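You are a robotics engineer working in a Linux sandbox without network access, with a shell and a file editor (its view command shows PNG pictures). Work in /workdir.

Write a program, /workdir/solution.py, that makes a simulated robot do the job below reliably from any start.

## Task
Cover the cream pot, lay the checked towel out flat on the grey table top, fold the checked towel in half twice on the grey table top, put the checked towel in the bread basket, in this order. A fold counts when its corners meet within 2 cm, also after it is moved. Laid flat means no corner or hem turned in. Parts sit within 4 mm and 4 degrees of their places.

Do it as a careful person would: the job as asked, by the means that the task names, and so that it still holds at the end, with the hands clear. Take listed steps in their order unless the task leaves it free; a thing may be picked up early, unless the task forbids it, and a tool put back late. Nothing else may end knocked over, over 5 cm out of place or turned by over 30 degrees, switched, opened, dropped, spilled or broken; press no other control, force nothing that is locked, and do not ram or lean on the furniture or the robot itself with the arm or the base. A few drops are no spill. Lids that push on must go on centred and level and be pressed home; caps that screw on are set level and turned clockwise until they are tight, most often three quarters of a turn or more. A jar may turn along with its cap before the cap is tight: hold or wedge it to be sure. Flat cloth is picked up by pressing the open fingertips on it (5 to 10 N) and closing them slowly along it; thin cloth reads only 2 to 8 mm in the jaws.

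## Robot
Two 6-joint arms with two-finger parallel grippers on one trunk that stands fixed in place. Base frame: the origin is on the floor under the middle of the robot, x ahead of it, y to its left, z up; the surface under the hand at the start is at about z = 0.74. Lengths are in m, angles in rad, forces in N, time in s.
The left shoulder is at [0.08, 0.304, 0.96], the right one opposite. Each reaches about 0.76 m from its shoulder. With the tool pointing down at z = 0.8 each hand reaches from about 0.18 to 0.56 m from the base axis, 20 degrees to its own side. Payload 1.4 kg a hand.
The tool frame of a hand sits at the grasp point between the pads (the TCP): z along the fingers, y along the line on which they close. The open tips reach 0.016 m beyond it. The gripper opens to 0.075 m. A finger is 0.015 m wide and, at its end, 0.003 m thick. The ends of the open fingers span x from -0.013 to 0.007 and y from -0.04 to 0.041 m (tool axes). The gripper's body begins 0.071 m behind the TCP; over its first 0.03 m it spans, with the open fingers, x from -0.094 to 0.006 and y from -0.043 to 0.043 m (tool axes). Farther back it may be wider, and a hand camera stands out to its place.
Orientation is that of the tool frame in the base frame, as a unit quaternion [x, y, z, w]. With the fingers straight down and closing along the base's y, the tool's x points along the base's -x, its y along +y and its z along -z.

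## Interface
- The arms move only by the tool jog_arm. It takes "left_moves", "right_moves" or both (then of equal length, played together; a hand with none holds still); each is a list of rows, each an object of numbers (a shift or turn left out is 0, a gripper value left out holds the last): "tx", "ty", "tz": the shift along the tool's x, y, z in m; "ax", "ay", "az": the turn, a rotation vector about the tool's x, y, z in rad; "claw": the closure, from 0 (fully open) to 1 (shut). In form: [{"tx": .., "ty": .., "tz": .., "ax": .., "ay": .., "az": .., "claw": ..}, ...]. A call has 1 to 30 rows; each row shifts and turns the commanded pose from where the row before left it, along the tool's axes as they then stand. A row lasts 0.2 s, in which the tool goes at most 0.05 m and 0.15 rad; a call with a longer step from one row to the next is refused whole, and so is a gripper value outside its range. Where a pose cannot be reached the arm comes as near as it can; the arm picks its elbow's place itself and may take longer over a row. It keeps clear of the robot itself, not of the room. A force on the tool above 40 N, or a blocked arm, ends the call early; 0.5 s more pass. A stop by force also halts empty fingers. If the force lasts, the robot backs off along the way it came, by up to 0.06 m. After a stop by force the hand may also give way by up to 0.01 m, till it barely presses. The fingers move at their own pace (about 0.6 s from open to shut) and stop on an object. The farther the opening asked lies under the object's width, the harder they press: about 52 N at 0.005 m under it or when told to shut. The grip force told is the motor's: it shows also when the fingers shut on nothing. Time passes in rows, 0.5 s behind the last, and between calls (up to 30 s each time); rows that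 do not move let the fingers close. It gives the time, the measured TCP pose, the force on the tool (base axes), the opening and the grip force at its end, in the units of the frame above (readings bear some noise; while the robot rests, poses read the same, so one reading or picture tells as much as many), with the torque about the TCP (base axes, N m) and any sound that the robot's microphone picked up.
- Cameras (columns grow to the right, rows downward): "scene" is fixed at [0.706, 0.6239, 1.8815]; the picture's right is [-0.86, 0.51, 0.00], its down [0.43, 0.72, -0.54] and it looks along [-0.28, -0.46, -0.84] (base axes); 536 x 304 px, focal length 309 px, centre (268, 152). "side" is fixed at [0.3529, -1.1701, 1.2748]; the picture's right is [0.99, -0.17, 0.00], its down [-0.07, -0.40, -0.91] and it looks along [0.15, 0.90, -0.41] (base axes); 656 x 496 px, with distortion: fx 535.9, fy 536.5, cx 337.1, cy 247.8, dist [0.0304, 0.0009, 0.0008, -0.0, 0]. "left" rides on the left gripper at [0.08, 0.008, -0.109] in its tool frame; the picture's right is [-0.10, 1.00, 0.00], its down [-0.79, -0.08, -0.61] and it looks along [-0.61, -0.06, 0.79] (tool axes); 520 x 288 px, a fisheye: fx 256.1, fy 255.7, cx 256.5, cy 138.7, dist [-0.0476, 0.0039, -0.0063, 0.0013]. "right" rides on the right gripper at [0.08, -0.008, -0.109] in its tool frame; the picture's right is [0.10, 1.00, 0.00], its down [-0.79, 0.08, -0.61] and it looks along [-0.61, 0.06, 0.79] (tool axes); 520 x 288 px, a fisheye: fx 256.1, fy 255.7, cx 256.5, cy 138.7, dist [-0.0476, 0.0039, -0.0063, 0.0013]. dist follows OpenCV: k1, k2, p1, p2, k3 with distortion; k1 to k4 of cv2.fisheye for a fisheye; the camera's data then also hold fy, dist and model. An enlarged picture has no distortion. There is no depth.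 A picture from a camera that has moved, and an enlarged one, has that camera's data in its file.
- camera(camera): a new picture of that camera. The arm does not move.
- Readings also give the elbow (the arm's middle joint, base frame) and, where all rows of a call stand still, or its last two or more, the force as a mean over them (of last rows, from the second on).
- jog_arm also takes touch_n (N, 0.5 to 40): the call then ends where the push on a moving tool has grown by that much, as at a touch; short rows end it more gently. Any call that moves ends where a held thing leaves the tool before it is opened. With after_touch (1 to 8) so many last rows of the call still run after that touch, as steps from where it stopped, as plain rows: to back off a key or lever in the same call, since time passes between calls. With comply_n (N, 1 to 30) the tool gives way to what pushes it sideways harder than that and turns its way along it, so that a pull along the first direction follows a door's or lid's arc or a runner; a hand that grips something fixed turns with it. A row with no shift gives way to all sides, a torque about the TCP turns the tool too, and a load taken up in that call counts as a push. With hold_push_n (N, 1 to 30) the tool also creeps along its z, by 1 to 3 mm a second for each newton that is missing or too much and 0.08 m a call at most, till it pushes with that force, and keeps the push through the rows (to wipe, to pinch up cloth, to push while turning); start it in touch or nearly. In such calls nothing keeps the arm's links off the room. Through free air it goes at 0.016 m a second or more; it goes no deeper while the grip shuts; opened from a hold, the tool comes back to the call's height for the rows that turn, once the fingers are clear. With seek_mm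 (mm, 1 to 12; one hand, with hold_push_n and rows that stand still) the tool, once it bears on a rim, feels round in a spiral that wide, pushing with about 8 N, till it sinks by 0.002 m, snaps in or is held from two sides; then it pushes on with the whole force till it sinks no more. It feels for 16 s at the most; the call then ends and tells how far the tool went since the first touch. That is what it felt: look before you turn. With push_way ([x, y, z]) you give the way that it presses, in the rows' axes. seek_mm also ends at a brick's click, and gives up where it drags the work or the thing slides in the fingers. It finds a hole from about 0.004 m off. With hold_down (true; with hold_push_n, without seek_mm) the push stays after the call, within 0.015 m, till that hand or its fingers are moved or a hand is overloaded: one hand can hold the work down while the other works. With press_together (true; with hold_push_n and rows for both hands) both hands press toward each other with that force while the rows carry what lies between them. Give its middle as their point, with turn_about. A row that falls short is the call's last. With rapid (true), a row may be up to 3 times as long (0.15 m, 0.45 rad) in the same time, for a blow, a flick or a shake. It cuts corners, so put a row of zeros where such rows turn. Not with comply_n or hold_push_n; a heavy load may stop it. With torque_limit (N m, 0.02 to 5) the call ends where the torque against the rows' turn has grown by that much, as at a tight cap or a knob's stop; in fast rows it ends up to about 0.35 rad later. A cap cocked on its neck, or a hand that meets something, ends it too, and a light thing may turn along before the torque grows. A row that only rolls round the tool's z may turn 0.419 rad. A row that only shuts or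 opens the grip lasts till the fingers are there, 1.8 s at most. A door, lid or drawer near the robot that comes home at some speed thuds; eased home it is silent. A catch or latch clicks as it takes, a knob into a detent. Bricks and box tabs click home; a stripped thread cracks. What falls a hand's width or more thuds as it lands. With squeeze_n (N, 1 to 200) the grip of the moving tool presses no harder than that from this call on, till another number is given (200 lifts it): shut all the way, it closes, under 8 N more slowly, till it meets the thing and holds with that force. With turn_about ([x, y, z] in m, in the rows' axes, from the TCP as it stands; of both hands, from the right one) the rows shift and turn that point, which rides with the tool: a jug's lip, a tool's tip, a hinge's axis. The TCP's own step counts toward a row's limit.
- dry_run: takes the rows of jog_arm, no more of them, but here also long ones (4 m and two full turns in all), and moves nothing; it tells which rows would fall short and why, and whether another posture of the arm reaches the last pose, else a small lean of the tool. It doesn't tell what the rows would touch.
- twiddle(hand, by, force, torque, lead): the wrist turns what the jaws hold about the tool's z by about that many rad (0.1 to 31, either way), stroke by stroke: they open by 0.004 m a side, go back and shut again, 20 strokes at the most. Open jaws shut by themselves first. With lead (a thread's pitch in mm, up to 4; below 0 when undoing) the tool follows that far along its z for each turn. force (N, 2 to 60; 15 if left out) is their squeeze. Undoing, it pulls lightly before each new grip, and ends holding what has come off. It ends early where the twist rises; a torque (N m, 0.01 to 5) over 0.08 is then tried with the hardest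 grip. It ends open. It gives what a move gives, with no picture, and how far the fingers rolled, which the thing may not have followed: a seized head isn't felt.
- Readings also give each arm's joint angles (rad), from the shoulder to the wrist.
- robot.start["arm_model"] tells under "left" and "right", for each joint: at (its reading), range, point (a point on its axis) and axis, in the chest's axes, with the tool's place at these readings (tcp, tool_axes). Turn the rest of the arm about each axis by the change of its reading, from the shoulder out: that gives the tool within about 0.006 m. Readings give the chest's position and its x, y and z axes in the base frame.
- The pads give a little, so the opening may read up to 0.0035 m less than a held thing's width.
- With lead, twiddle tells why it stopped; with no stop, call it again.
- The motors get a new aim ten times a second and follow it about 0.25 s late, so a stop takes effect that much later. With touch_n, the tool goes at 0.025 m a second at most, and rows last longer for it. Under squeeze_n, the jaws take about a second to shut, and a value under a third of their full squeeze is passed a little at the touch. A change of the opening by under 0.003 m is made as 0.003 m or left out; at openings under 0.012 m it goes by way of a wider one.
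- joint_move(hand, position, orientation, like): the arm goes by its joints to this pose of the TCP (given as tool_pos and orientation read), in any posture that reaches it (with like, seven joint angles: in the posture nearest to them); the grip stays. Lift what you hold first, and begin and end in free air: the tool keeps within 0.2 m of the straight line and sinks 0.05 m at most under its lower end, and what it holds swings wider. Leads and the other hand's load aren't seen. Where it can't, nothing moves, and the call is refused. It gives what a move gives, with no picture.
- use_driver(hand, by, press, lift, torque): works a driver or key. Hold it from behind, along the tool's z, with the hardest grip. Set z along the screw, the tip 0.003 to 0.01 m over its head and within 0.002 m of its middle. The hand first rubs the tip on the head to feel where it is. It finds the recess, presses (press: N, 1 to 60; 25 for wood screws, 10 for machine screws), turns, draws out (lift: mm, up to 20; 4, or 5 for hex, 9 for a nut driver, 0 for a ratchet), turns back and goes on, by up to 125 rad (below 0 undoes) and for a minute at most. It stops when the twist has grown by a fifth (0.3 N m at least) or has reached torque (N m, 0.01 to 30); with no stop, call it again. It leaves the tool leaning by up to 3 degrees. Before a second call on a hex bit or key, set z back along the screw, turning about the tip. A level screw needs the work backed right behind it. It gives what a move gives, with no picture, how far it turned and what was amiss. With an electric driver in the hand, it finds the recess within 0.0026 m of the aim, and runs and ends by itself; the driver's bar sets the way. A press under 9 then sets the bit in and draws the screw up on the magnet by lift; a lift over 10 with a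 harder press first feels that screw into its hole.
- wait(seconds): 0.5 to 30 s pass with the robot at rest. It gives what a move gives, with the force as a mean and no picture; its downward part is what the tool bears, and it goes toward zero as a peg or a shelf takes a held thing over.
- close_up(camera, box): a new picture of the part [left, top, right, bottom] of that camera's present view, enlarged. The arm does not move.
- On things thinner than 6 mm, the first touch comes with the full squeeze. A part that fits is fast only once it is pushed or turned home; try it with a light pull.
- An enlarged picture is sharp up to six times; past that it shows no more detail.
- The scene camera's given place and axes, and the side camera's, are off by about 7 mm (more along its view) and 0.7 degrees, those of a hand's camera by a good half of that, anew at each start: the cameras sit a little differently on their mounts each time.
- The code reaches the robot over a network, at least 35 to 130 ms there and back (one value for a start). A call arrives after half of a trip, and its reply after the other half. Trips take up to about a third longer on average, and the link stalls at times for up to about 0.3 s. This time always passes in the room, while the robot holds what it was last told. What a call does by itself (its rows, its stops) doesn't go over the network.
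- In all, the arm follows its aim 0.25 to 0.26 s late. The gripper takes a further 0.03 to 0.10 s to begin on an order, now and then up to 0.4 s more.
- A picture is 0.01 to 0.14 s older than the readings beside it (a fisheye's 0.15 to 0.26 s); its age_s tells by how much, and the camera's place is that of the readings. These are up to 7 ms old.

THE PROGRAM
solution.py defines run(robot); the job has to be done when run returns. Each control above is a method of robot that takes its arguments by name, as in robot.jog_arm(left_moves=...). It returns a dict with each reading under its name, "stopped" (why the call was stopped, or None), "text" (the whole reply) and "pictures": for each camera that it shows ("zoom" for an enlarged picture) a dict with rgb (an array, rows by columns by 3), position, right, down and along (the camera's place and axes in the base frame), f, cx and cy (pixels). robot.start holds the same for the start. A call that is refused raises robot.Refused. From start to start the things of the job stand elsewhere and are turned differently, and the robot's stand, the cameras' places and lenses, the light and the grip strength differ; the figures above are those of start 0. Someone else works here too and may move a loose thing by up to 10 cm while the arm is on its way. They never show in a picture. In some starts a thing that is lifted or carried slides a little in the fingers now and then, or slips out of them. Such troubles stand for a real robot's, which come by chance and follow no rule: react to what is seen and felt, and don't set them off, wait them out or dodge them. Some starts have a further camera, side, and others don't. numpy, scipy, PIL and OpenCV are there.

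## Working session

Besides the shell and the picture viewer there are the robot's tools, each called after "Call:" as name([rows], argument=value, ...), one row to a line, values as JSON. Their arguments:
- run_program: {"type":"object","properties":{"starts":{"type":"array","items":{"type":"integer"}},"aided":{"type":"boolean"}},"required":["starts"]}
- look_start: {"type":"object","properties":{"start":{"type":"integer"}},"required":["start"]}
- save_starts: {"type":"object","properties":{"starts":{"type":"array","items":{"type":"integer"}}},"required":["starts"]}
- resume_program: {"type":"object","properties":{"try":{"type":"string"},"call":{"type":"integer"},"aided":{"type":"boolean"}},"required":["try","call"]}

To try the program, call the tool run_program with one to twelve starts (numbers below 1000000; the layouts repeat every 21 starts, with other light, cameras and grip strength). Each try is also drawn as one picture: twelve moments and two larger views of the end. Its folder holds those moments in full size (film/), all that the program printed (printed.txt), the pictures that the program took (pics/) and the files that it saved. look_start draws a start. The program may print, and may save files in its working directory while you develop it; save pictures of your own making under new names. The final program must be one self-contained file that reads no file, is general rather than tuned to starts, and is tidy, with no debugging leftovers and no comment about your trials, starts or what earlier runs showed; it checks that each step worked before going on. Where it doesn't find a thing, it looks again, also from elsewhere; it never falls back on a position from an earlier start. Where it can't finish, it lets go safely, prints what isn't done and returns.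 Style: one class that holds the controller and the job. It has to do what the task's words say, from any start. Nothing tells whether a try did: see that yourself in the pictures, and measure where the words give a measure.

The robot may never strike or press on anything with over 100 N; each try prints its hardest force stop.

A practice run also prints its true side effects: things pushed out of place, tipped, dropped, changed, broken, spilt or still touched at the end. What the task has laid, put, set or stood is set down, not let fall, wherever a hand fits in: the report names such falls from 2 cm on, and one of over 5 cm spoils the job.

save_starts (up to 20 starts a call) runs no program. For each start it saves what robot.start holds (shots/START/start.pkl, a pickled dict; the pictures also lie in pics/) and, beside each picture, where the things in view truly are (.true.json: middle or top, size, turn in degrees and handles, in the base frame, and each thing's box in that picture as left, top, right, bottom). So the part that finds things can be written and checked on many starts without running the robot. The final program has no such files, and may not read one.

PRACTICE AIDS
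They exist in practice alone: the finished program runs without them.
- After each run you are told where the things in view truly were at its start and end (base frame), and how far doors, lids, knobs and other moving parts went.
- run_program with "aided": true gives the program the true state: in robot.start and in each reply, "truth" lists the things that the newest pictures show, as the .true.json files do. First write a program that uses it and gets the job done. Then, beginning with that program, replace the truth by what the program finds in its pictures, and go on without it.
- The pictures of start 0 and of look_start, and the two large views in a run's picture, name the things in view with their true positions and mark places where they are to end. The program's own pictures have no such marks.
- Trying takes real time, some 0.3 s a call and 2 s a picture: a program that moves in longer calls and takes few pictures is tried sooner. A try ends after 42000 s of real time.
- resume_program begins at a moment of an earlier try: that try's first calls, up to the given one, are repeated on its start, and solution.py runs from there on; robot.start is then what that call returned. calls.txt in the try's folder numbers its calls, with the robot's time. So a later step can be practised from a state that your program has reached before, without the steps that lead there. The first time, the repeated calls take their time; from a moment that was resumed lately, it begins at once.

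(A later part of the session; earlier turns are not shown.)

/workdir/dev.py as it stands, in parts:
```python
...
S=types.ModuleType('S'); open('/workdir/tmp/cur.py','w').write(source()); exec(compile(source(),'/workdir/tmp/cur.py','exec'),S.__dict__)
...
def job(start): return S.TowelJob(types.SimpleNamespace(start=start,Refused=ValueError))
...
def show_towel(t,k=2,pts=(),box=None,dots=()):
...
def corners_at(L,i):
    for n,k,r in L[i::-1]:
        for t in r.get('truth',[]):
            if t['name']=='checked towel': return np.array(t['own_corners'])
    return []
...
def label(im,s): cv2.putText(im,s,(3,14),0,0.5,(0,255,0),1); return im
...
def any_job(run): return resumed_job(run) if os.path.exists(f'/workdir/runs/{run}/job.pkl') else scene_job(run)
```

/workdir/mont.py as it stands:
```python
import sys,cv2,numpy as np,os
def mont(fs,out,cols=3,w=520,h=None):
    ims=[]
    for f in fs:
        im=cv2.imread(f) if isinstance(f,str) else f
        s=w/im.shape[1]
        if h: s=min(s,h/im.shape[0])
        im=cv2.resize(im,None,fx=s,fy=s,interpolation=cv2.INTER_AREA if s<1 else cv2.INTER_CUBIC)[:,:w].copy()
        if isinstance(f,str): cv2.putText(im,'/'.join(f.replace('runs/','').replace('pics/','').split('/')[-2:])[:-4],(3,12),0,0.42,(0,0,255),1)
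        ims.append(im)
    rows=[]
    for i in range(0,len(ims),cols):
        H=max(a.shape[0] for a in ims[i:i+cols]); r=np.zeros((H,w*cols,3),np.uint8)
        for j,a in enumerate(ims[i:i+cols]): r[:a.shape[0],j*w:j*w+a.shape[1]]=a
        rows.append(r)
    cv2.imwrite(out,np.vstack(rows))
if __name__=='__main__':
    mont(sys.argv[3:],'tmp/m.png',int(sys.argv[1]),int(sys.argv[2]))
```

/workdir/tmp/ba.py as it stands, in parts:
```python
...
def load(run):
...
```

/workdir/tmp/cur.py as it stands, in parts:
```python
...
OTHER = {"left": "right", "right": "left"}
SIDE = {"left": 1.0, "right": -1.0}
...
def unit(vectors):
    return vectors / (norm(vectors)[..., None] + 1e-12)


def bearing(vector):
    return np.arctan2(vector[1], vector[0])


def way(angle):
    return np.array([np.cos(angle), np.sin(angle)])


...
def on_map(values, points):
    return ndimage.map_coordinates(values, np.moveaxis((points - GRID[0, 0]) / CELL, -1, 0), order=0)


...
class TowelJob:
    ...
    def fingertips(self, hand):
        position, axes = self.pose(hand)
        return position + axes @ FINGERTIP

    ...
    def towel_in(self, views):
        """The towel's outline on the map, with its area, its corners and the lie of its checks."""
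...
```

View /workdir/tmp/m.png

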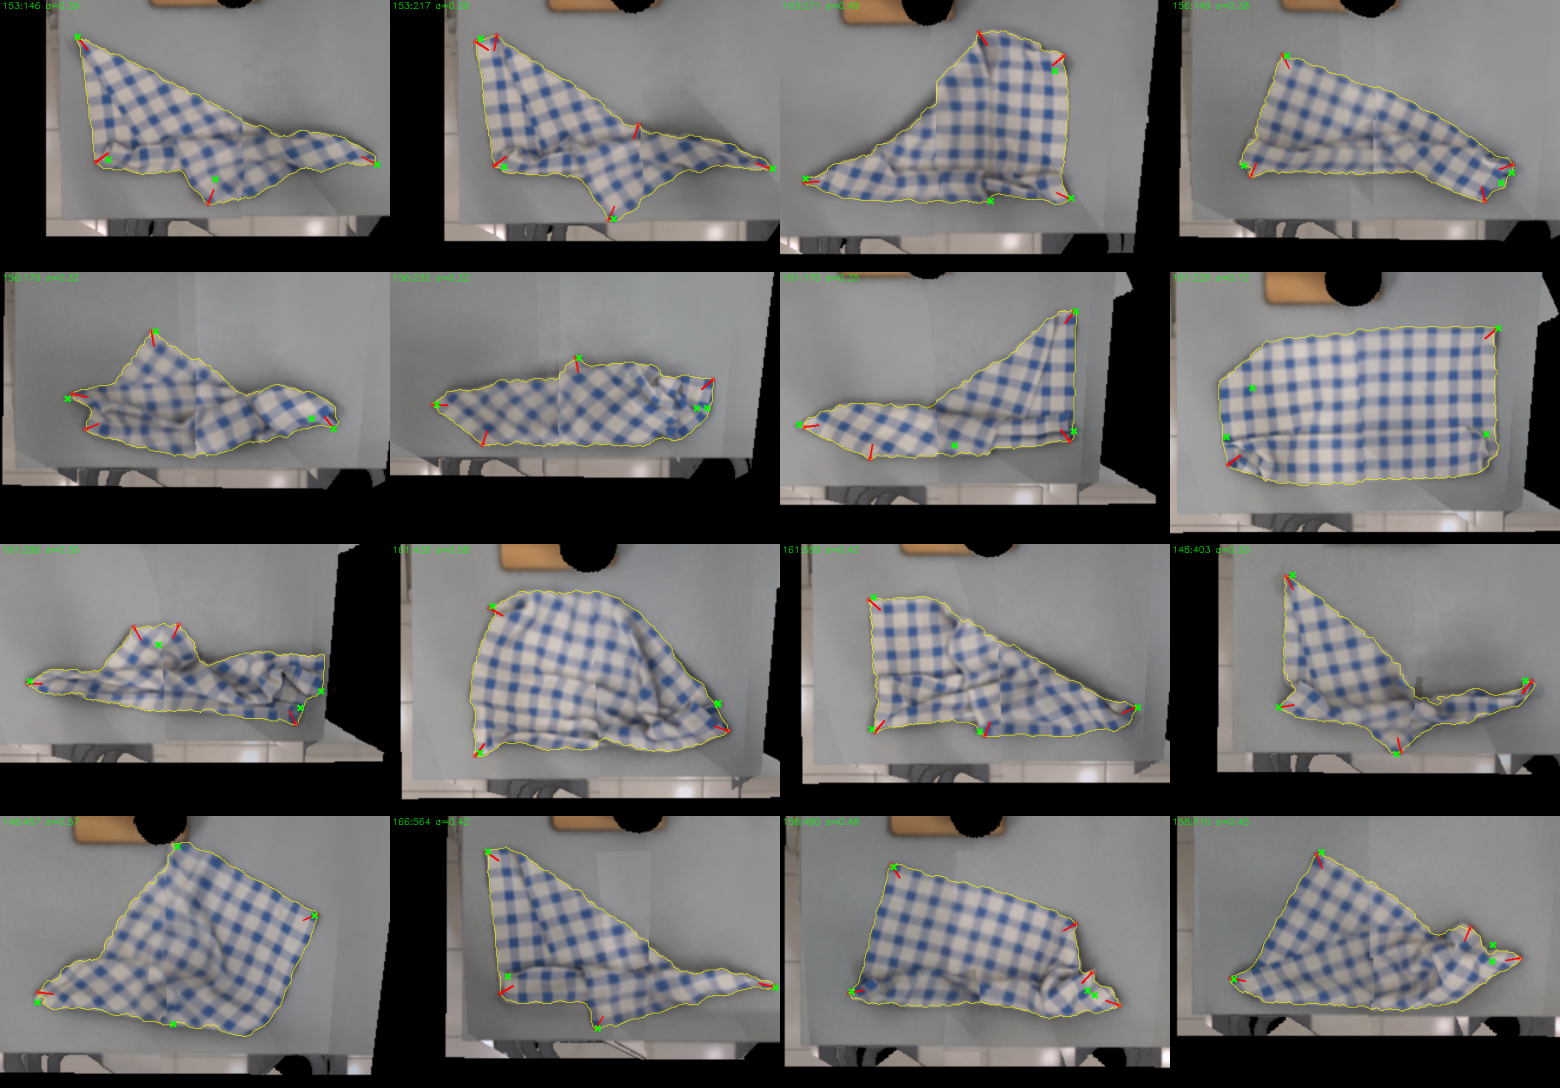

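```bash
cd /workdir && sed -n 70,120p dev.py; grep -n -B8 -A12 "shot apex" runs/067_start153/out.txt | cut -c1-160 | head -40
```

```text
    return []
def towel_at(J,V,L,i,**k):
    """map from the hand views that end at or just before call i"""
    j=max(q for q in V if q<=i and V[q]['camera'] in S.HANDS); hv=lambda q:q in V and V[q]['camera'] in S.HANDS; vs=[V[j]]+([V[q] for q in (j-1,j-3,j-4) if hv(q)] if hv(j-1) else [])
    t=J.towel_in(vs); return t,corners_at(L,j)
def label(im,s): cv2.putText(im,s,(3,14),0,0.5,(0,255,0),1); return im
def resumed_job(run):
    """job and views of a run that saved job.pkl (resumed or not)"""
    L=log(run); f=f'/workdir/runs/{run}/start.pkl'; J=job(pickle.load(open(f,'rb')) if os.path.exists(f) else L[0][2]); J.__dict__.update(pickle.load(open(f'/workdir/runs/{run}/job.pkl','rb'))); J.note=lambda *a:None; V={}
    if J.board is None: J.board=np.r_[J.spot(J.board_edge+.047,.355),J.table_turn]; J.lane=-.17
    for i,(n,k,r) in enumerate(L):
        if 'left_tool_pos' in r: J.state=r
        if n in('camera','close_up'): V[i]=J.view_of(k['camera'],r['pictures'].get('zoom') or r['pictures'][k['camera']])
    return J,V,L
def any_job(run): return resumed_job(run) if os.path.exists(f'/workdir/runs/{run}/job.pkl') else scene_job(run)
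40-[100 143s 867r] pinched {'right': 0.0023}
41-[105 156s 983r] shot tail
42-[106 156s 986r]  towel [[0.39, -0.3, 0.923], [0.348, -0.064, 0.741], [0.436, 0.108, 0.742], [0.421, -0.196, 0.743]] 0.35 0.937
43-[108 159s 1005r] corner left [0.436 0.108] 0.77
44-[114 171s 1079r] pinched {'left': 0.003}
45-[116 180s 1135r] stretched 0.586
46-[119 186s 1179r] setting left
47-[119 186s 1179r] left [0.547 0.438 0.77 ]
48:[123 191s 1215r] shot apex
49-[124 191s 1218r]  towel [[0.549, -0.157, 0.775], [0.345, 0.255, 0.741], [0.545, 0.429, 0.755], [0.322, 0.044, 0.741]] 0.57 0.79
50-[126 194s 1238r] corner left [0.342 0.258] 0.62
51-[132 202s 1306r] pinched {'left': 0.0023}
52-[134 208s 1351r] !! stopped: stopped in row 5 (right hand): the force on the tool changed by as much as was asked; the commanded pose now lies on the row's l
53-[134 208s 1351r] stretched 0.431
54-[134 208s 1351r] LAY 0.431 toward
55-[137 214s 1389r] setting left right
56-[137 214s 1389r] left [0.322 0.386 0.768]
57-[137 214s 1389r] right [ 0.326 -0.041  0.768]
58-[145 221s 1415r] laid
59-[146 221s 1417r]  towel [[0.32, -0.053, 0.741], [0.328, 0.401, 0.755], [0.536, 0.453, 0.756], [0.295, 0.22, 0.742]] 0.38 0.774
60-[146 221s 1417r] flat? 0.389 [-0.064  0.311 -0.     0.117] [0.147 0.013 0.002 0.092] [-0.042 -0.235 -0.253 -0.252]
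--
69-[171 265s 1652r] pinched {'right': 0.0023}
70-[176 278s 1756r] shot tail
71-[177 278s 1759r]  towel [[0.389, -0.3, 0.937], [0.374, -0.009, 0.762], [0.492, 0.073, 0.769], [0.382, -0.196, 0.741]] 0.25 0.958
72-[179 283s 1794r] corner left [0.5   0.066] -0.71
73-[185 291s 1883r] pinched {'left': 0.0037}
74-[187 300s 1972r] stretched 0.577
75-[190 306s 2026r] setting left
76-[190 306s 2026r] left [0.55  0.441 0.772]
77:[194 311s 2085r] shot apex
78-[195 311s 2089r]  towel [[0.554, -0.155, 0.779], [0.392, 0.266, 0.743], [0.566, 0.413, 0.75], [0.379, 0.042, 0.741]] 0.44 0.806
79-[197 314s 2126r] corner left [0.388 0.266] 0.83
80-[203 323s 2259r] pinched {'left': 0.0021}
81-[205 328s 2313r] !! stopped: stopped in row 5 (right hand): the force on the tool changed by as much as was asked; the commanded pose now lies on the row's l
82-[205 328s 2313r] stretched 0.423
83-[205 328s 2313r] LAY 0.423 toward
84-[208 334s 2359r] setting left right
85-[208 334s 2359r] left [0.325 0.384 0.769]
86-[208 334s 2359r] right [ 0.326 -0.035  0.77 ]
```

```bash
cd /workdir && cat > tmp/ap.py <<'EOF'
"""apex shots: weave in the overlap against the outcome"""
import sys,re; sys.path.insert(0,'.')
from dev import *
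out=[]
for d in sorted(glob.glob('runs/06[17]_start*')):
    run=d[5:]
    if run.endswith('150') or not os.path.exists(d+'/job.pkl'): continue
    T=open(d+'/out.txt').read().split('\n'); J=None
    for n,l in enumerate(T):
        if 'shot apex' not in l: continue
        if J is None: J,V,L=any_job(run)
        i=int(l[1:].split()[0]); before=[float(x.split()[-1]) for x in T[:n] if 'stretched' in x][-1]
        res=''
        for x in T[n+1:]:
            if 'stretched' in x: res+=' s'+x.split()[-1]
            if 'shot' in x: res+=' again'; break
            if 'TROUBLE' in x: res+=' trouble'; break
            if 'flat?' in x: res+=' ='+x.split()[4]; break
        v=V[i]; hand=v['camera']; held=S.OTHER[hand]
        try: t=J.towel_in([v])
        except RuntimeError: continue
        free=np.array(eval(re.sub(r'\s+',',',T[n-1].split('[')[-1].strip(' ]').strip()).join('[]')))[:2]
        J.state=[r for q,k,r in L[:i+1] if 'left_tool_pos' in r][-1]; A=J.fingertips(held)[:2]
        out.append(dict(run=run,i=i,hand=hand,before=before,res=res,t=t,free=free,A=A,C=corners_at(L,i+1),turn=J.table_turn))
        print(run,i,hand,before,res,flush=True)
pickle.dump(out,open('tmp/ap.pkl','wb'))
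EOF
OMP_NUM_THREADS=1 timeout 560 python3 tmp/ap.py 2>&1 | tail -70
```

```text
061_start128 235 right 0.578  s0.431 =0.775
061_start130 120 left 0.47  s0.396 =0.383
061_start130 174 right 0.582  s0.44 =0.335
061_start130 228 left 0.498  s0.425 =0.709
061_start131 119 left 0.547  s0.426 =0.718
061_start133 146 left 0.57  s0.545 again
061_start133 180 left 0.511  s0.394 =0.366
061_start133 234 left 0.581  s0.436 =0.758
061_start138 121 left 0.58  s0.403 =0.391
061_start138 174 right 0.505  s0.326 again
061_start138 209 right 0.584  s0.394 =0.714
061_start141 122 left 0.579  s0.412 =0.706
061_start141 365 right 0.293  trouble
061_start141 427 left 0.411  s0.439 =0.304
061_start142 122 left 0.497  s0.442 =0.723
061_start142 404 left 0.427  s0.416 =0.258
061_start143 121 left 0.576  s0.429 =0.414
061_start143 175 right 0.55  s0.447 again
061_start143 210 right 0.543  s0.576 again
061_start143 236 left 0.576  s0.431 =0.68
061_start145 119 left 0.515  s0.445 again
061_start145 153 left 0.564  s0.447 again
061_start145 188 left 0.548  trouble
061_start145 262 left 0.514  s0.45 again
061_start145 296 left 0.524  s0.44 =0.516
061_start146 123 left 0.553  s0.417 =0.812
061_start146 402 left 0.358  trouble
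067_start147 137 left 0.566  s0.406 =0.615
067_start148 122 left 0.474  s0.446 again
067_start148 140 right 0.446  s0.574 again
067_start148 175 right 0.576  s0.42 =0.673
067_start148 311 left 0.446  s0.49 again
067_start148 344 left 0.508  s0.486 again
067_start148 362 right 0.486  s0.58 again
067_start148 380 left 0.58  s0.416 =0.305
067_start148 434 right 0.486  s0.379 =0.568
067_start148 488 left 0.582  s0.449 again
067_start148 523 left 0.591  s0.447 again
067_start148 556 left 0.564  s0.543 again
067_start148 591 left 0.575  s0.462 again
067_start148 626 left 0.57  s0.479 trouble
067_start153 123 left 0.586  s0.431 =0.389
067_start153 194 left 0.577  s0.423 =0.386
067_start153 248 right 0.507  s0.416 =0.489
067_start153 328 left 0.546  s0.396 =0.781
067_start155 170 right 0.579  s0.425 =0.728
067_start155 443 left 0.5  s0.43 =0.715
067_start156 126 left 0.47  s0.442 =0.379
067_start156 210 right 0.541  s0.417 =0.323
067_start156 263 right 0.489  s0.588 again
067_start156 281 left 0.588  s0.436 =0.777
067_start157 122 left 0.583  s0.428 =0.744
067_start157 403 right 0.552  trouble
067_start157 465 left 0.548  trouble
067_start157 526 left 0.456  s0.415 =0.512
067_start158 119 left 0.581  s0.416 =0.725
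067_start158 397 left 0.317  trouble
067_start158 458 left 0.557  s0.438 =0.484
067_start160 120 left 0.579  s0.419 =0.746
067_start160 434 left 0.582  s0.423 =0.797
067_start161 122 left 0.554  s0.584 again
067_start161 140 right 0.584  s0.437 =0.351
067_start161 202 right 0.578  s0.425 =0.72
067_start161 256 right 0.544  s0.438 =0.296
067_start161 406 left 0.549  s0.385 =0.581
067_start161 460 right 0.567  s0.433 trouble
067_start161 537 left 0.571  s0.437 =0.414
067_start165 118 left 0.518  s0.43 =0.671
067_start166 119 left 0.582  s0.427 =0.729
067_start166 542 left 0.58  s0.418 =0.413
```

```bash
cd /workdir && cat > tmp/ap2.py <<'EOF'
import sys,re; sys.path.insert(0,'.')
from dev import *
O=pickle.load(open('tmp/ap.pkl','rb')); ims=[]; rows=[]
for o in O:
    t,A,F=o['t'],o['A'],o['free']; u=S.unit(A-F); back=-S.way(o['turn']); side=S.SIDE[o['hand']]
    P=(A+F)/2+np.array([a*u+b*back for a in np.linspace(-.06,.06,13) for b in np.linspace(.02,.09,8)])
    m=S.on_map(t.mask,P); w=(S.on_map(t.weave,P)*m).sum()/max(m.sum(),1)*np.exp(-4j*S.bearing(u))
    rows.append((side*w.imag,w.real,o,P))
rows.sort(key=lambda r:r[0])
for s,re_,o,P in rows:
    print('%5.2f %5.2f'%(s,re_),o['run'],o['i'],o['hand'],o['before'],o['res'])
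    if o['before']>.53: ims.append(label(show_towel(o['t'],k=1,pts=o['C'],box=[[.2,-.25],[.65,.55]]),'%s:%d %.2f%s'%(o['run'][-3:],o['i'],s,o['res'])))
mont(ims,'tmp/m.png',5,312)
EOF
OMP_NUM_THREADS=1 python3 tmp/ap2.py
```

```text
-0.75  0.24 061_start130 120 left 0.47  s0.396 =0.383
-0.65 -0.11 061_start142 404 left 0.427  s0.416 =0.258
-0.52 -0.56 067_start148 626 left 0.57  s0.479 trouble
-0.48 -0.65 067_start148 591 left 0.575  s0.462 again
-0.47 -0.63 067_start153 123 left 0.586  s0.431 =0.389
-0.46 -0.55 061_start138 174 right 0.505  s0.326 again
-0.45 -0.35 061_start143 210 right 0.543  s0.576 again
-0.38 -0.48 061_start145 153 left 0.564  s0.447 again
-0.36  0.40 067_start158 397 left 0.317  trouble
-0.35 -0.69 067_start148 556 left 0.564  s0.543 again
-0.33 -0.51 067_start161 256 right 0.544  s0.438 =0.296
-0.30  0.36 061_start141 365 right 0.293  trouble
-0.29  0.28 067_start148 311 left 0.446  s0.49 again
-0.29 -0.77 061_start128 182 left 0.583  s0.427 =0.404
-0.27 -0.77 067_start156 210 right 0.541  s0.417 =0.323
-0.27  0.19 067_start148 434 right 0.486  s0.379 =0.568
-0.23  0.71 067_start148 140 right 0.446  s0.574 again
-0.19  0.03 061_start130 228 left 0.498  s0.425 =0.709
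-0.18 -0.77 067_start166 542 left 0.58  s0.418 =0.413
-0.17  0.76 067_start157 465 left 0.548  trouble
-0.10  0.40 061_start141 427 left 0.411  s0.439 =0.304
-0.09 -0.70 067_start148 380 left 0.58  s0.416 =0.305
-0.06 -0.80 061_start138 121 left 0.58  s0.403 =0.391
-0.05 -0.74 061_start143 175 right 0.55  s0.447 again
-0.01  0.30 067_start157 403 right 0.552  trouble
 0.00  0.00 061_start126 350 left 0.432  s0.558 again
 0.03  0.84 067_start156 263 right 0.489  s0.588 again
 0.03 -0.76 067_start161 140 right 0.584  s0.437 =0.351
 0.05  0.35 061_start126 184 right 0.414  s0.42 =0.302
 0.06 -0.58 061_start130 174 right 0.582  s0.44 =0.335
 0.06 -0.51 067_start153 194 left 0.577  s0.423 =0.386
 0.08  0.43 061_start126 368 right 0.558  trouble
 0.09 -0.62 067_start148 523 left 0.591  s0.447 again
 0.09 -0.07 067_start161 122 left 0.554  s0.584 again
 0.20 -0.38 067_start161 537 left 0.571  s0.437 =0.414
 0.21  0.42 067_start158 458 left 0.557  s0.438 =0.484
 0.24  0.51 061_start146 123 left 0.553  s0.417 =0.812
 0.26 -0.59 061_start143 121 left 0.576  s0.429 =0.414
 0.29 -0.76 067_start153 248 right 0.507  s0.416 =0.489
 0.35 -0.16 061_start131 119 left 0.547  s0.426 =0.718
 0.35  0.20 061_start133 146 left 0.57  s0.545 again
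 0.35 -0.17 061_start145 188 left 0.548  trouble
 0.35 -0.61 067_start155 443 left 0.5  s0.43 =0.715
 0.37 -0.29 067_start148 362 right 0.486  s0.58 again
 0.37 -0.48 061_start128 120 left 0.466  trouble
 0.45 -0.59 067_start161 202 right 0.578  s0.425 =0.72
 0.46 -0.31 061_start145 119 left 0.515  s0.445 again
 0.48  0.02 061_start126 132 left 0.561  s0.442 =0.252
 0.49 -0.16 061_start126 286 left 0.547  trouble
 0.50 -0.28 067_start148 344 left 0.508  s0.486 again
 0.50 -0.16 067_start157 526 left 0.456  s0.415 =0.512
 0.52 -0.69 061_start142 122 left 0.497  s0.442 =0.723
 0.53  0.02 061_start133 180 left 0.511  s0.394 =0.366
 0.54 -0.24 067_start161 406 left 0.549  s0.385 =0.581
 0.54  0.17 067_start156 126 left 0.47  s0.442 =0.379
 0.55 -0.60 067_start148 122 left 0.474  s0.446 again
 0.55 -0.65 067_start158 119 left 0.581  s0.416 =0.725
 0.56 -0.04 061_start145 262 left 0.514  s0.45 again
 0.58 -0.45 067_start165 118 left 0.518  s0.43 =0.671
 0.59 -0.63 061_start141 122 left 0.579  s0.412 =0.706
 0.60 -0.04 067_start147 137 left 0.566  s0.406 =0.615
 0.61 -0.60 067_start166 119 left 0.582  s0.427 =0.729
 0.63 -0.15 061_start145 296 left 0.524  s0.44 =0.516
 0.63 -0.51 061_start128 235 right 0.578  s0.431 =0.775
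 0.67 -0.43 067_start160 434 left 0.582  s0.423 =0.797
 0.71  0.20 067_start161 460 right 0.567  s0.433 trouble
 0.72 -0.46 067_start157 122 left 0.583  s0.428 =0.744
 0.73 -0.41 061_start138 209 right 0.584  s0.394 =0.714
 0.73 -0.43 067_start148 488 left 0.582  s0.449 again
 0.73  0.07 061_start146 402 left 0.358  trouble
 0.74 -0.10 067_start160 120 left 0.579  s0.419 =0.746
 0.76 -0.36 061_start143 236 left 0.576  s0.431 =0.68
 0.77 -0.31 061_start133 234 left 0.581  s0.436 =0.758
 0.78 -0.25 067_start155 170 right 0.579  s0.425 =0.728
 0.81  0.28 067_start153 328 left 0.546  s0.396 =0.781
 0.81  0.14 067_start148 175 right 0.576  s0.42 =0.673
 0.82 -0.17 067_start156 281 left 0.588  s0.436 =0.777
```

View /workdir/tmp/m.png

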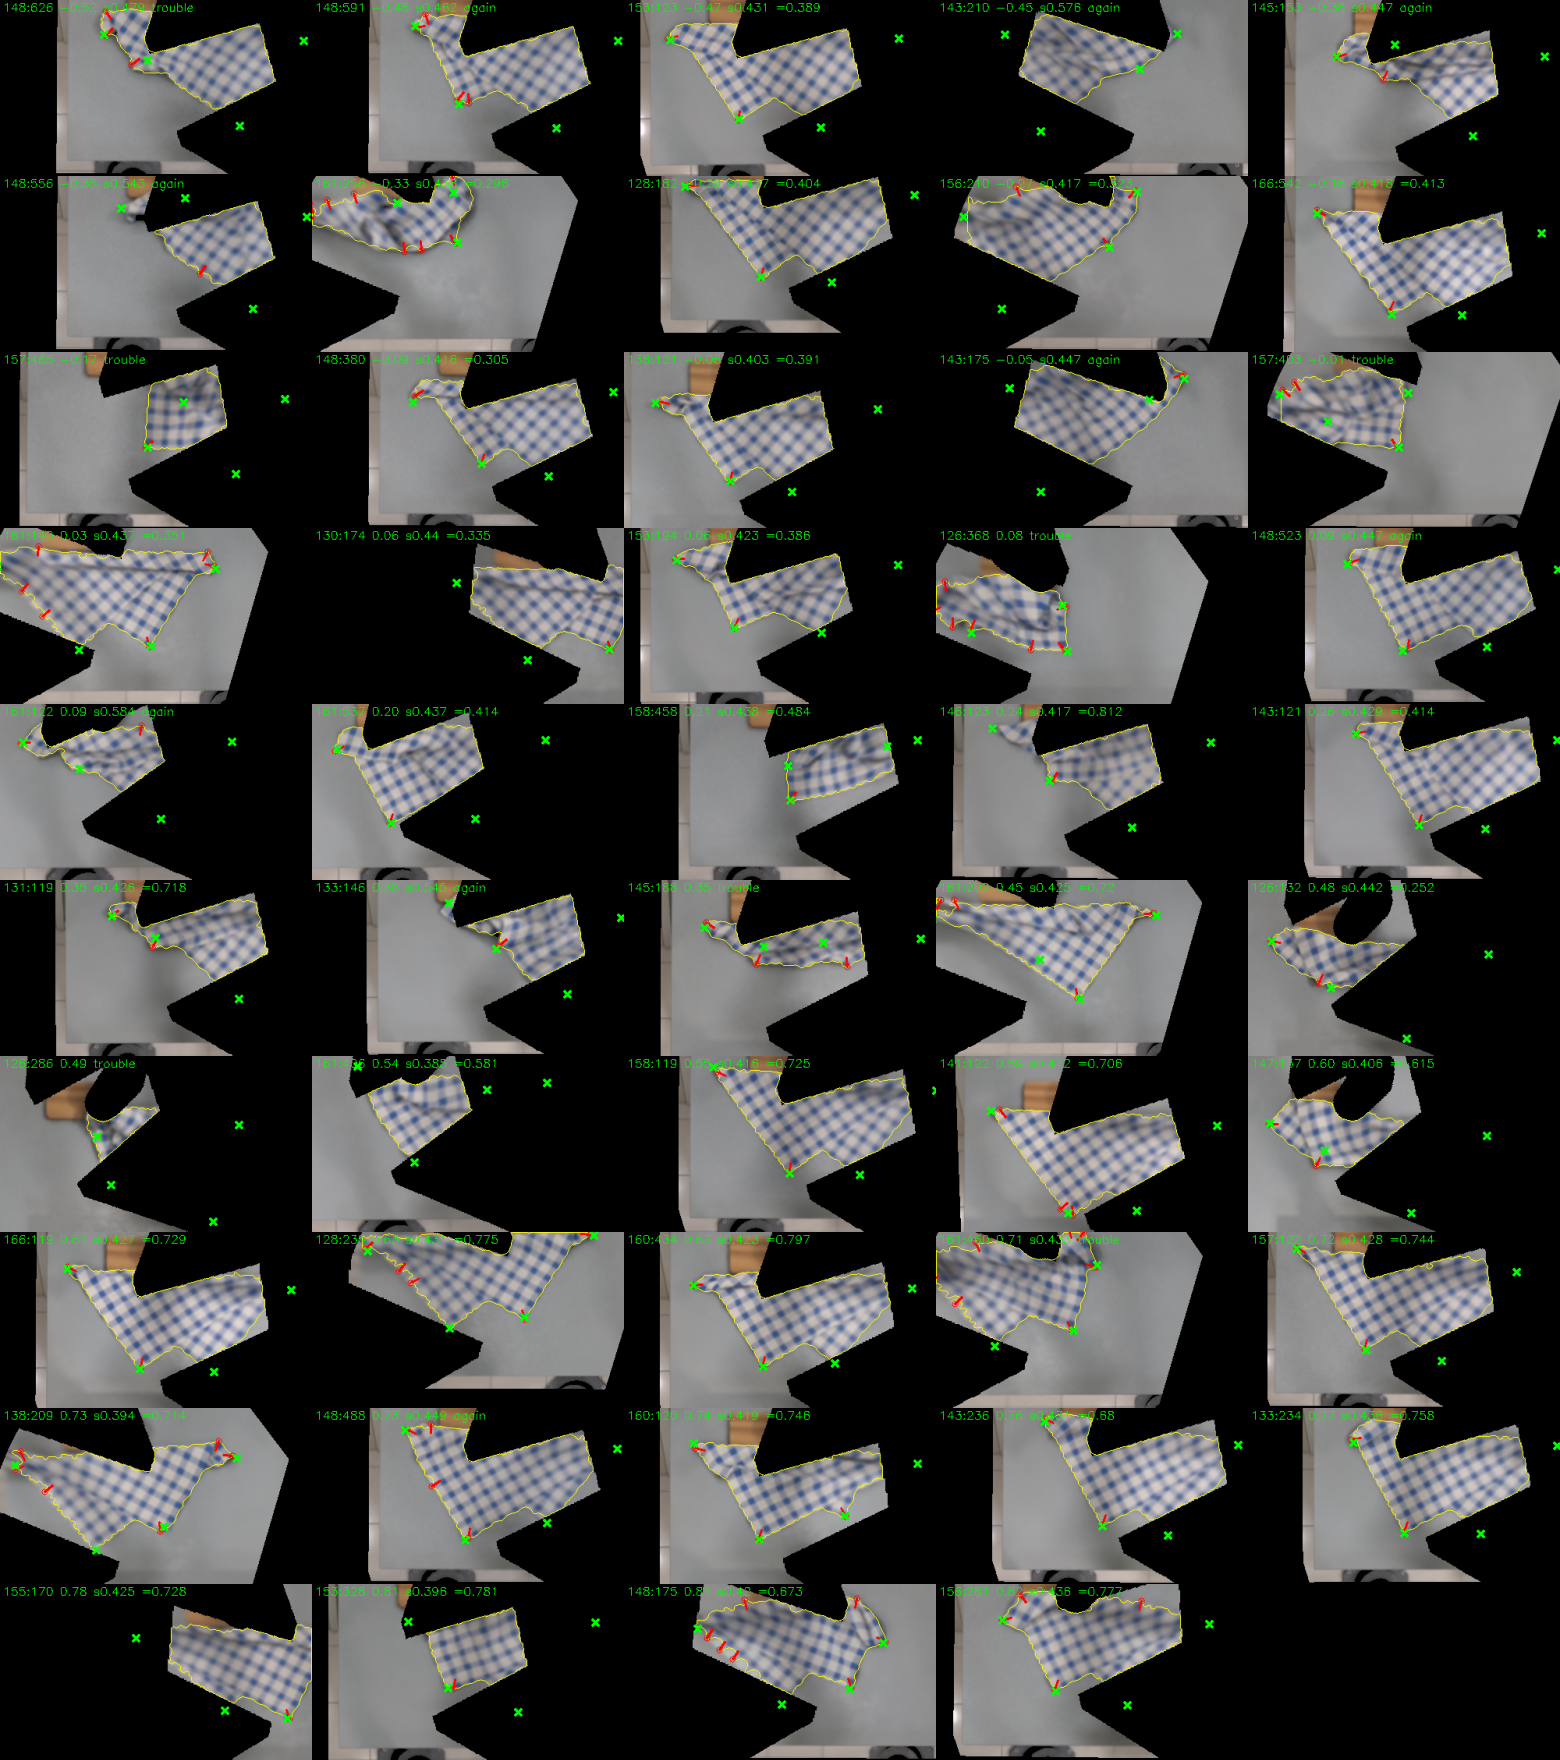

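```bash
cd /workdir; for s in 147 165; do echo == $s; grep -E "board|table|ERR" runs/067_start$s/out.txt | head -5| cut -c1-160; grep -E "flat\?|TRUE sides|slide|dragged|LAY" runs/067_start$s/out.txt | sed -e 's/array//g' -e 's/  */ /g' | cut -c1-210 | sed -n 8,34p; done; grep -h "board" runs/06[17]*/out.txt | grep -v -i trouble | cut -c1-120
```

```text
== 147
[25 21s 100r] table [ 0.487 -0.027 -0.02 ] 0.17
[25 21s 100r]   ERR [ 2.    -2.    -1.156]
[25 21s 104r]   ERR [-7.99  -0.992 -0.045]
[25 21s 109r] board [ 0.53   0.329 -0.018] -0.011437927026636907 True
[205 312s 1927r] TRUE sides [178. 469. 180. 458.] z [1. 1. 2. 9.] x [ -36. -49. -229. -213.]
[223 348s 2173r] LAY 0.443 away
[235 364s 2283r] flat? 0.942 [ 0.024 0.023 -0.005 0.026] [0.024 0.009 0.046 0.007] [-0.006 -0.013 -0.319 -0.305]
[235 364s 2283r] TRUE sides [304. 447. 303. 472.] z [ 1. 1. 4. 11.] x [ -10. -5. -304. -313.]
[235 364s 2284r] slide {'left': (([ 0.182, 0.475, 0.74 , -0.036, -0.5 , 0. ]), ([-0.038, -0.047])), 'right': (([ 0.186, 0.081, 0.74 , -0.036, -0.6 , 0. ]), ([-0.037, -0.015]))}
[239 375s 2324r] dragged {'left': (([-0.061, -0.046, 0.003]), [2.6, 2.7, 10.4]), 'right': (([-0.037, -0.004, 0.003]), [3.9, 2.7, 8.7])}
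[247 383s 2358r] flat? 0.947 [-0.008 0.015 0.034 0.028] [0.02 0.015 0.03 0.021] [-0.038 -0.024 -0.339 -0.34 ]
[247 383s 2358r] TRUE sides [333. 474. 328. 435.] z [ 1. 1. 1. 11.] x [ -21. -37. -365. -354.]
[247 383s 2358r] slide {'left': (([ 0.454, 0.497, 0.74 , -0.02 , 0. , 0. ]), ([ 0.019, -0. ])), 'right': (([ 0.447, 0.071, 0.74 , -0.02 , 0.35 , 0. ]), ([ 0.005, -0. ]))}
[251 393s 2400r] dragged {'left': (([ 0.002, -0.002, -0.007]), [-4.4, -1.9, 8.3]), 'right': (([ 0.009, 0.001, -0.002]), [-4.3, -2.8, 8.1])}
[259 400s 2431r] flat? 0.96 [-0.004 0.007 0.024 0.024] [0.011 0.008 0.026 0.02 ] [-0.034 -0.018 -0.341 -0.34 ]
[259 400s 2431r] TRUE sides [331. 473. 331. 441.] z [ 1. 1. 1. 11.] x [ -16. -33. -364. -347.]
[259 400s 2432r] slide {'left': (([ 0.173, 0.493, 0.74 , 0.013, -0.6 , 0. ]), ([-0.034, 0.01 ])), 'right': (([ 0.18 , 0.063, 0.74 , 0.013, -0.6 , 0. ]), ([-0.02 , -0.023]))}
[263 412s 2476r] dragged {'left': (([-0.049, 0.004, 0.004]), [2.9, -0.9, 11.5]), 'right': (([-0.024, -0.013, 0.004]), [3.8, 3.0, 9.8])}
[271 420s 2513r] flat? 0.871 [-0.009 0.03 -0.01 0.072] [0.033 0.002 0.003 0.011] [-0.082 -0.041 -0.34 -0.34 ]
[271 420s 2513r] TRUE sides [335. 473. 299. 473.] z [ 1. 1. -49. 2.] x [ -39. -82. -376. -373.]
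[271 420s 2513r] slide {'left': (([ 0.454, 0.504, 0.74 , -0.02 , 0. , 0. ]), ([ 0.063, -0.001])), 'right': (([ 0.444, 0.075, 0.74 , -0.02 , 0.35 , 0. ]), ([ 0.021, -0.001]))}
[275 430s 2554r] dragged {'left': (([ 0.046, -0.001, -0.007]), [-5.3, -1.5, 8.8]), 'right': (([ 0.027, 0.005, -0.002]), [-3.5, -3.8, 5.7])}
[283 437s 2584r] flat? 0.963 [-0. 0.006 -0.01 0.03 ] [0.002 0.006 0.014 0.013] [-0.036 -0.017 -0.341 -0.336]
[283 437s 2584r] TRUE sides [332. 468. 337. 477.] z [1. 1. 1. 9.] x [ -16. -35. -372. -347.]
[300 476s 2910r] LAY 0.435 away
[312 493s 3027r] flat? 0.841 [ 0.031 0.078 -0.005 0.017] [0.06 0.018 0.019 0.006] [ 0.001 -0.026 -0.278 -0.31 ]
[312 493s 3027r] TRUE sides [250. 448. 308. 473.] z [ 1. 18. 2. 10.] x [ -22. -5. -312. -272.]
[312 493s 3028r] slide {'left': (([ 0.186, 0.48 , 0.74 , -0.082, -0.5 , 0. ]), ([-0.028, -0.013])), 'right': (([ 0.183, 0.093, 0.74 , -0.082, -0.6 , 0. ]), ([-0.085, 0.015]))}
[316 504s 3086r] dragged {'left': (([-0.049, -0.013, 0.003]), [2.9, 0.3, 9.2]), 'right': (([-0.08 , 0.028, 0.003]), [4.3, 0.1, 8.8])}
[324 513s 3125r] flat? 0.843 [-0.009 0.07 0.038 0.018] [0.043 0.033 0.004 0.011] [-0.028 -0.084 -0.339 -0.34 ]
[324 513s 3125r] TRUE sides [283. 475. 331. 433.] z [ 4. 1. 1. 10.] x [ -82. -25. -356. -362.]
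== 165
[25 20s 107r] table [ 0.486 -0.118 -0.024] 0.15
[25 20s 107r]   ERR [ 1.     7.    -1.348]
[25 20s 114r]   ERR [-1.986  3.176 -0.614]
[25 20s 121r] board [0.532 0.23  0.   ] -0.01143682088100999 True
[171 272s 1644r] TRUE sides [210. 470. 187. 468.] z [1. 1. 6. 2.] x [ -33. -35. -221. -243.]
[171 272s 1646r] slide {'left': (([ 0.191, 0.403, 0.74 , -0.029, -0.6 , 0. ]), ([-0.089, 0.01 ])), 'right': (([ 0.199, -0.023, 0.74 , -0.029, -0.55 , 0. ]), ([-0.078, 0.011]))}
[175 284s 1689r] dragged {'left': (([-0.104, 0.005, 0.009]), [4.7, -0.2, 12.8]), 'right': (([-0.088, 0.009, 0.01 ]), [4.2, 1.1, 10.3])}
[183 291s 1725r] flat? 0.658 [-0.01 0.114 -0.008 0.132] [0.002 0.011 0.021 0.011] [-0.141 -0.126 -0.342 -0.339]
[183 291s 1725r] TRUE sides [207. 477. 183. 466.] z [1. 1. 5. 3.] x [-123. -140. -321. -330.]
[183 291s 1725r] slide {'left': (([ 0.455, 0.406, 0.74 , -0.024, 0. , 0. ]), ([ 0.121, -0.004])), 'right': (([ 0.446, -0.021, 0.74 , -0.024, 0. , 0. ]), ([ 0.106, -0.002]))}
[187 301s 1781r] dragged {'left': (([ 0.105, -0. , -0. ]), [-4.2, -0.4, 6.6]), 'right': (([0.096, 0.002, 0.001]), [-4.0, -2.7, 6.7])}
[195 308s 1814r] flat? 0.819 [-0.006 0.062 -0.003 0.078] [0.008 0.006 0.007 0.016] [-0.035 -0.03 -0.298 -0.287]
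[195 308s 1814r] TRUE sides [210. 471. 185. 469.] z [1. 1. 6. 3.] x [ -27. -34. -219. -237.]
[195 308s 1815r] slide {'left': (([ 0.192, 0.413, 0.74 , -0.013, -0.6 , 0. ]), ([-0.088, 0.002])), 'right': (([ 0.196, -0.013, 0.74 , -0.013, -0.6 , 0. ]), ([-0.076, 0.006]))}
[199 320s 1869r] dragged {'left': (([-0.101, -0.001, 0.009]), [4.8, -0.7, 12.3]), 'right': (([-0.08 , 0.005, 0.01 ]), [3.9, 0.0, 11.7])}
[207 327s 1906r] flat? 0.666 [-0.012 0.11 -0. 0.136] [0.021 0.005 0.006 0.018] [-0.145 -0.116 -0.336 -0.339]
[207 327s 1906r] TRUE sides [211. 478. 183. 465.] z [1. 1. 6. 2.] x [-110. -144. -326. -321.]
[207 327s 1906r] slide {'left': (([ 0.456, 0.417, 0.74 , -0.024, 0. , 0. ]), ([ 0.126, -0.005])), 'right': (([ 0.446, -0.007, 0.74 , -0.024, 0.05 , 0. ]), ([ 0.097, -0.001]))}
[211 338s 1947r] dragged {'left': (([ 0.109, -0.001, -0. ]), [-4.8, -0.1, 6.3]), 'right': (([0.084, 0.003, 0.001]), [-4.8, -1.3, 7.2])}
[219 344s 1974r] flat? 0.82 [-0.004 0.06 -0.005 0.078] [0.006 0.006 0.006 0.019] [-0.029 -0.03 -0.3 -0.281]
[219 344s 1974r] TRUE sides [209. 470. 185. 468.] z [1. 1. 6. 2.] x [ -28. -30. -215. -237.]
[236 376s 2270r] LAY 0.429 toward
[248 388s 2354r] flat? 0.624 [-0.004 0.096 0.023 0.215] [0.059 0.008 0.007 0.072] [-0.145 -0.048 -0.282 -0.256]
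[248 388s 2354r] TRUE sides [188. 471. 92. 342.] z [1. 1. 3. 2.] x [ -44. -146. -195. -227.]
[265 424s 2567r] LAY 0.429 away
[277 439s 2671r] flat? 0.845 [0.017 0.039 0.004 0.056] [0.021 0.002 0.013 0.036] [-0.002 -0.02 -0.31 -0.275]
[277 439s 2671r] TRUE sides [281. 458. 267. 466.] z [14. 3. 2. 7.] x [ -25. -5. -272. -305.]
[277 439s 2672r] slide {'left': (([ 0.193, 0.401, 0.74 , -0.062, -0.55 , 0. ]), ([-0.06 , -0.002])), 'right': (([ 0.198, -0.003, 0.74 , -0.062, -0.6 , 0. ]), ([-0.051, -0. ]))}
[281 451s 2736r] dragged {'left': (([-0.082, -0.008, 0.009]), [4.4, 0.0, 12.4]), 'right': (([-0.053, 0. , 0.01 ]), [4.2, 0.1, 11.0])}
[289 459s 2775r] flat? 0.862 [-0.005 0.024 0.01 0.07 ] [0.014 0.006 0.04 0.011] [-0.079 -0.034 -0.34 -0.339]
[289 459s 2775r] TRUE sides [334. 475. 270. 458.] z [1. 6. 1. 7.] x [ -32. -83. -353. -366.]
[25 20s 122r] board [ 0.532  0.327 -0.001] -0.01145676641044099 True
[25 20s 117r] board [ 0.676  0.177 -0.01 ] 0.006666521112320886 True
[25 20s 116r] board [ 0.582 -0.024  0.003] 0.005231938407492399 True
[25 20s 103r] board [ 0.628  0.131 -0.005] 0.006424280085675677 True
[25 21s 131r] board [0.63  0.132 0.006] 0.004919620612265225 True
[25 20s 119r] board [ 0.629  0.231 -0.02 ] 0.003024234296346612 True
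[25 20s 127r] board [ 0.578  0.281 -0.01 ] 0.0076631583570360975 True
[25 20s 110r] board [ 0.532  0.228 -0.004] -0.0041009171727618855 True
[25 20s 119r] board [ 0.63   0.329 -0.005] 0.006424280085675677 True
[25 20s 131r] board [ 0.63   0.129 -0.004] 0.005389274093842301 True
[25 19s 123r] board [ 0.58   0.179 -0.01 ] 0.006663159769365401 True
[25 20s 117r] board [ 0.633  0.227 -0.03 ] 0.006148202485533578 True
[25 21s 109r] board [ 0.53   0.329 -0.018] -0.011437927026636907 True
[25 19s 119r] board [ 0.636  0.126 -0.173] -0.004381058224454804 True
[25 20s 128r] board [0.355 0.679 0.774] -0.0005452815027629914 True
[25 20s 128r] board [0.63  0.232 0.004] 0.008338320369917109 True
[25 20s 122r] board [ 0.58  -0.026  0.003] 0.004181569937375706 True
[25 20s 99r] board [ 0.632  0.229 -0.009] 0.004593442266136054 True
[25 21s 130r] board [ 0.628  0.231 -0.002] 0.003944454982155169 True
[25 21s 132r] board [ 0.628  0.077 -0.02 ] 0.005763878029765046 True
[25 21s 121r] board [ 0.582  0.181 -0.008] 0.009251472464667442 True
[25 19s 120r] board [ 0.626  0.331 -0.005] 0.004437736737134337 True
[25 20s 121r] board [0.532 0.23  0.   ] -0.01143682088100999 True
[25 21s 121r] board [0.582 0.18  0.006] 0.004406660909214936 True
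```

```bash
cd /workdir && cat > tmp/ap3.py <<'EOF'
import sys,re; sys.path.insert(0,'.')
from dev import *
O=[o for o in pickle.load(open('tmp/ap.pkl','rb')) if o['before']>.53]
def lab(o):
    m=re.search(r'=([\d.]+)',o['res']); return None if not m else float(m.group(1))>.57
for (a0,a1,b0,b1) in ((-.06,.06,.02,.09),(-.04,.04,.04,.11),(-.02,.08,.03,.1),(0,.1,.03,.1),(.02,.12,.03,.11),(-.03,.05,.06,.13)):
    W=[]
    for o in O:
        t,A,F=o['t'],o['A'],o['free']; u=S.unit(A-F); back=-S.way(o['turn']); side=S.SIDE[o['hand']]
        P=(A+F)/2+np.array([a*u+b*back for a in np.linspace(a0,a1,13) for b in np.linspace(b0,b1,8)])
        m=S.on_map(t.mask,P); w=(S.on_map(t.weave,P)*m).sum()/max(m.sum(),1)*np.exp(-4j*S.bearing(u))
        W.append((lab(o),side*w.imag,w.real))
    print((a0,a1,b0,b1))
    for k in (True,False): print('  ',k,' '.join('%.2f/%.1f'%w[1:] for w in sorted(W,key=lambda w:w[1]) if w[0] is k))
EOF
OMP_NUM_THREADS=1 python3 tmp/ap3.py
```

```text
(-0.06, 0.06, 0.02, 0.09)
   True 0.24/0.5 0.35/-0.2 0.45/-0.6 0.54/-0.2 0.55/-0.6 0.59/-0.6 0.60/-0.0 0.61/-0.6 0.63/-0.5 0.67/-0.4 0.72/-0.5 0.73/-0.4 0.74/-0.1 0.76/-0.4 0.77/-0.3 0.78/-0.2 0.81/0.3 0.81/0.1 0.82/-0.2
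   False -0.47/-0.6 -0.33/-0.5 -0.29/-0.8 -0.27/-0.8 -0.18/-0.8 -0.09/-0.7 -0.06/-0.8 0.03/-0.8 0.06/-0.6 0.06/-0.5 0.20/-0.4 0.21/0.4 0.26/-0.6 0.48/0.0
(-0.04, 0.04, 0.04, 0.11)
   True 0.07/0.4 0.24/-0.3 0.46/-0.1 0.51/-0.7 0.54/-0.7 0.56/-0.6 0.57/-0.6 0.59/-0.4 0.60/-0.5 0.66/-0.4 0.68/-0.4 0.72/-0.5 0.76/-0.2 0.76/-0.4 0.76/-0.4 0.78/-0.3 0.80/-0.2 0.81/0.1 0.83/0.3
   False -0.53/-0.7 -0.47/-0.5 -0.36/-0.7 -0.27/-0.8 -0.23/-0.8 -0.15/-0.7 -0.11/-0.8 -0.08/-0.5 0.05/-0.5 0.09/-0.7 0.23/-0.6 0.29/-0.3 0.35/0.5 0.46/0.1
(-0.02, 0.08, 0.03, 0.1)
   True 0.17/-0.4 0.30/0.4 0.50/-0.1 0.51/-0.6 0.51/-0.7 0.52/-0.6 0.53/-0.6 0.55/-0.3 0.55/-0.6 0.63/-0.4 0.63/-0.4 0.67/-0.5 0.70/-0.2 0.73/-0.2 0.75/-0.4 0.77/-0.4 0.79/0.1 0.79/-0.2 0.82/0.2
   False -0.51/-0.7 -0.36/-0.7 -0.30/-0.8 -0.27/-0.4 -0.24/-0.8 -0.17/-0.4 -0.16/-0.8 -0.14/-0.8 -0.06/-0.8 -0.03/-0.7 0.15/-0.5 0.16/-0.8 0.35/0.5 0.50/0.0
(0, 0.1, 0.03, 0.1)
   True 0.09/-0.4 0.38/0.3 0.42/-0.6 0.45/-0.6 0.46/-0.7 0.51/-0.3 0.52/-0.6 0.52/-0.6 0.55/-0.1 0.57/-0.4 0.61/-0.4 0.61/-0.2 0.63/-0.5 0.66/-0.2 0.73/-0.4 0.76/-0.4 0.76/-0.0 0.79/-0.2 0.81/0.2
   False -0.51/-0.7 -0.37/-0.7 -0.30/-0.8 -0.27/-0.4 -0.24/-0.7 -0.19/-0.8 -0.16/-0.3 -0.13/-0.8 -0.10/-0.8 -0.04/-0.8 0.10/-0.6 0.13/-0.8 0.42/0.5 0.44/-0.0
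(0.02, 0.12, 0.03, 0.11)
   True -0.03/-0.5 0.21/-0.6 0.30/-0.6 0.31/-0.7 0.37/0.1 0.40/-0.4 0.42/-0.5 0.48/-0.5 0.49/-0.2 0.50/-0.2 0.50/-0.2 0.53/-0.4 0.53/-0.6 0.63/-0.2 0.66/-0.4 0.70/-0.1 0.70/-0.4 0.74/-0.2 0.78/0.1
   False -0.50/-0.7 -0.40/-0.7 -0.38/-0.4 -0.29/-0.8 -0.22/-0.7 -0.19/-0.8 -0.13/-0.8 -0.11/-0.8 -0.08/-0.2 -0.03/-0.8 0.00/0.0 0.07/-0.7 0.09/-0.8 0.48/0.4
(-0.03, 0.05, 0.06, 0.13)
   True -0.03/0.1 0.06/-0.5 0.32/-0.1 0.43/-0.5 0.43/-0.6 0.46/-0.7 0.48/-0.3 0.49/-0.6 0.51/-0.7 0.55/-0.4 0.58/-0.2 0.62/-0.5 0.62/-0.5 0.73/0.0 0.74/-0.4 0.75/-0.4 0.76/-0.2 0.80/-0.2 0.83/0.3
   False -0.53/-0.7 -0.49/-0.4 -0.44/-0.7 -0.33/-0.3 -0.24/-0.8 -0.22/-0.8 -0.15/-0.6 -0.10/-0.8 0.04/-0.5 0.15/-0.7 0.21/-0.5 0.35/-0.2 0.44/0.1 0.46/0.6
```

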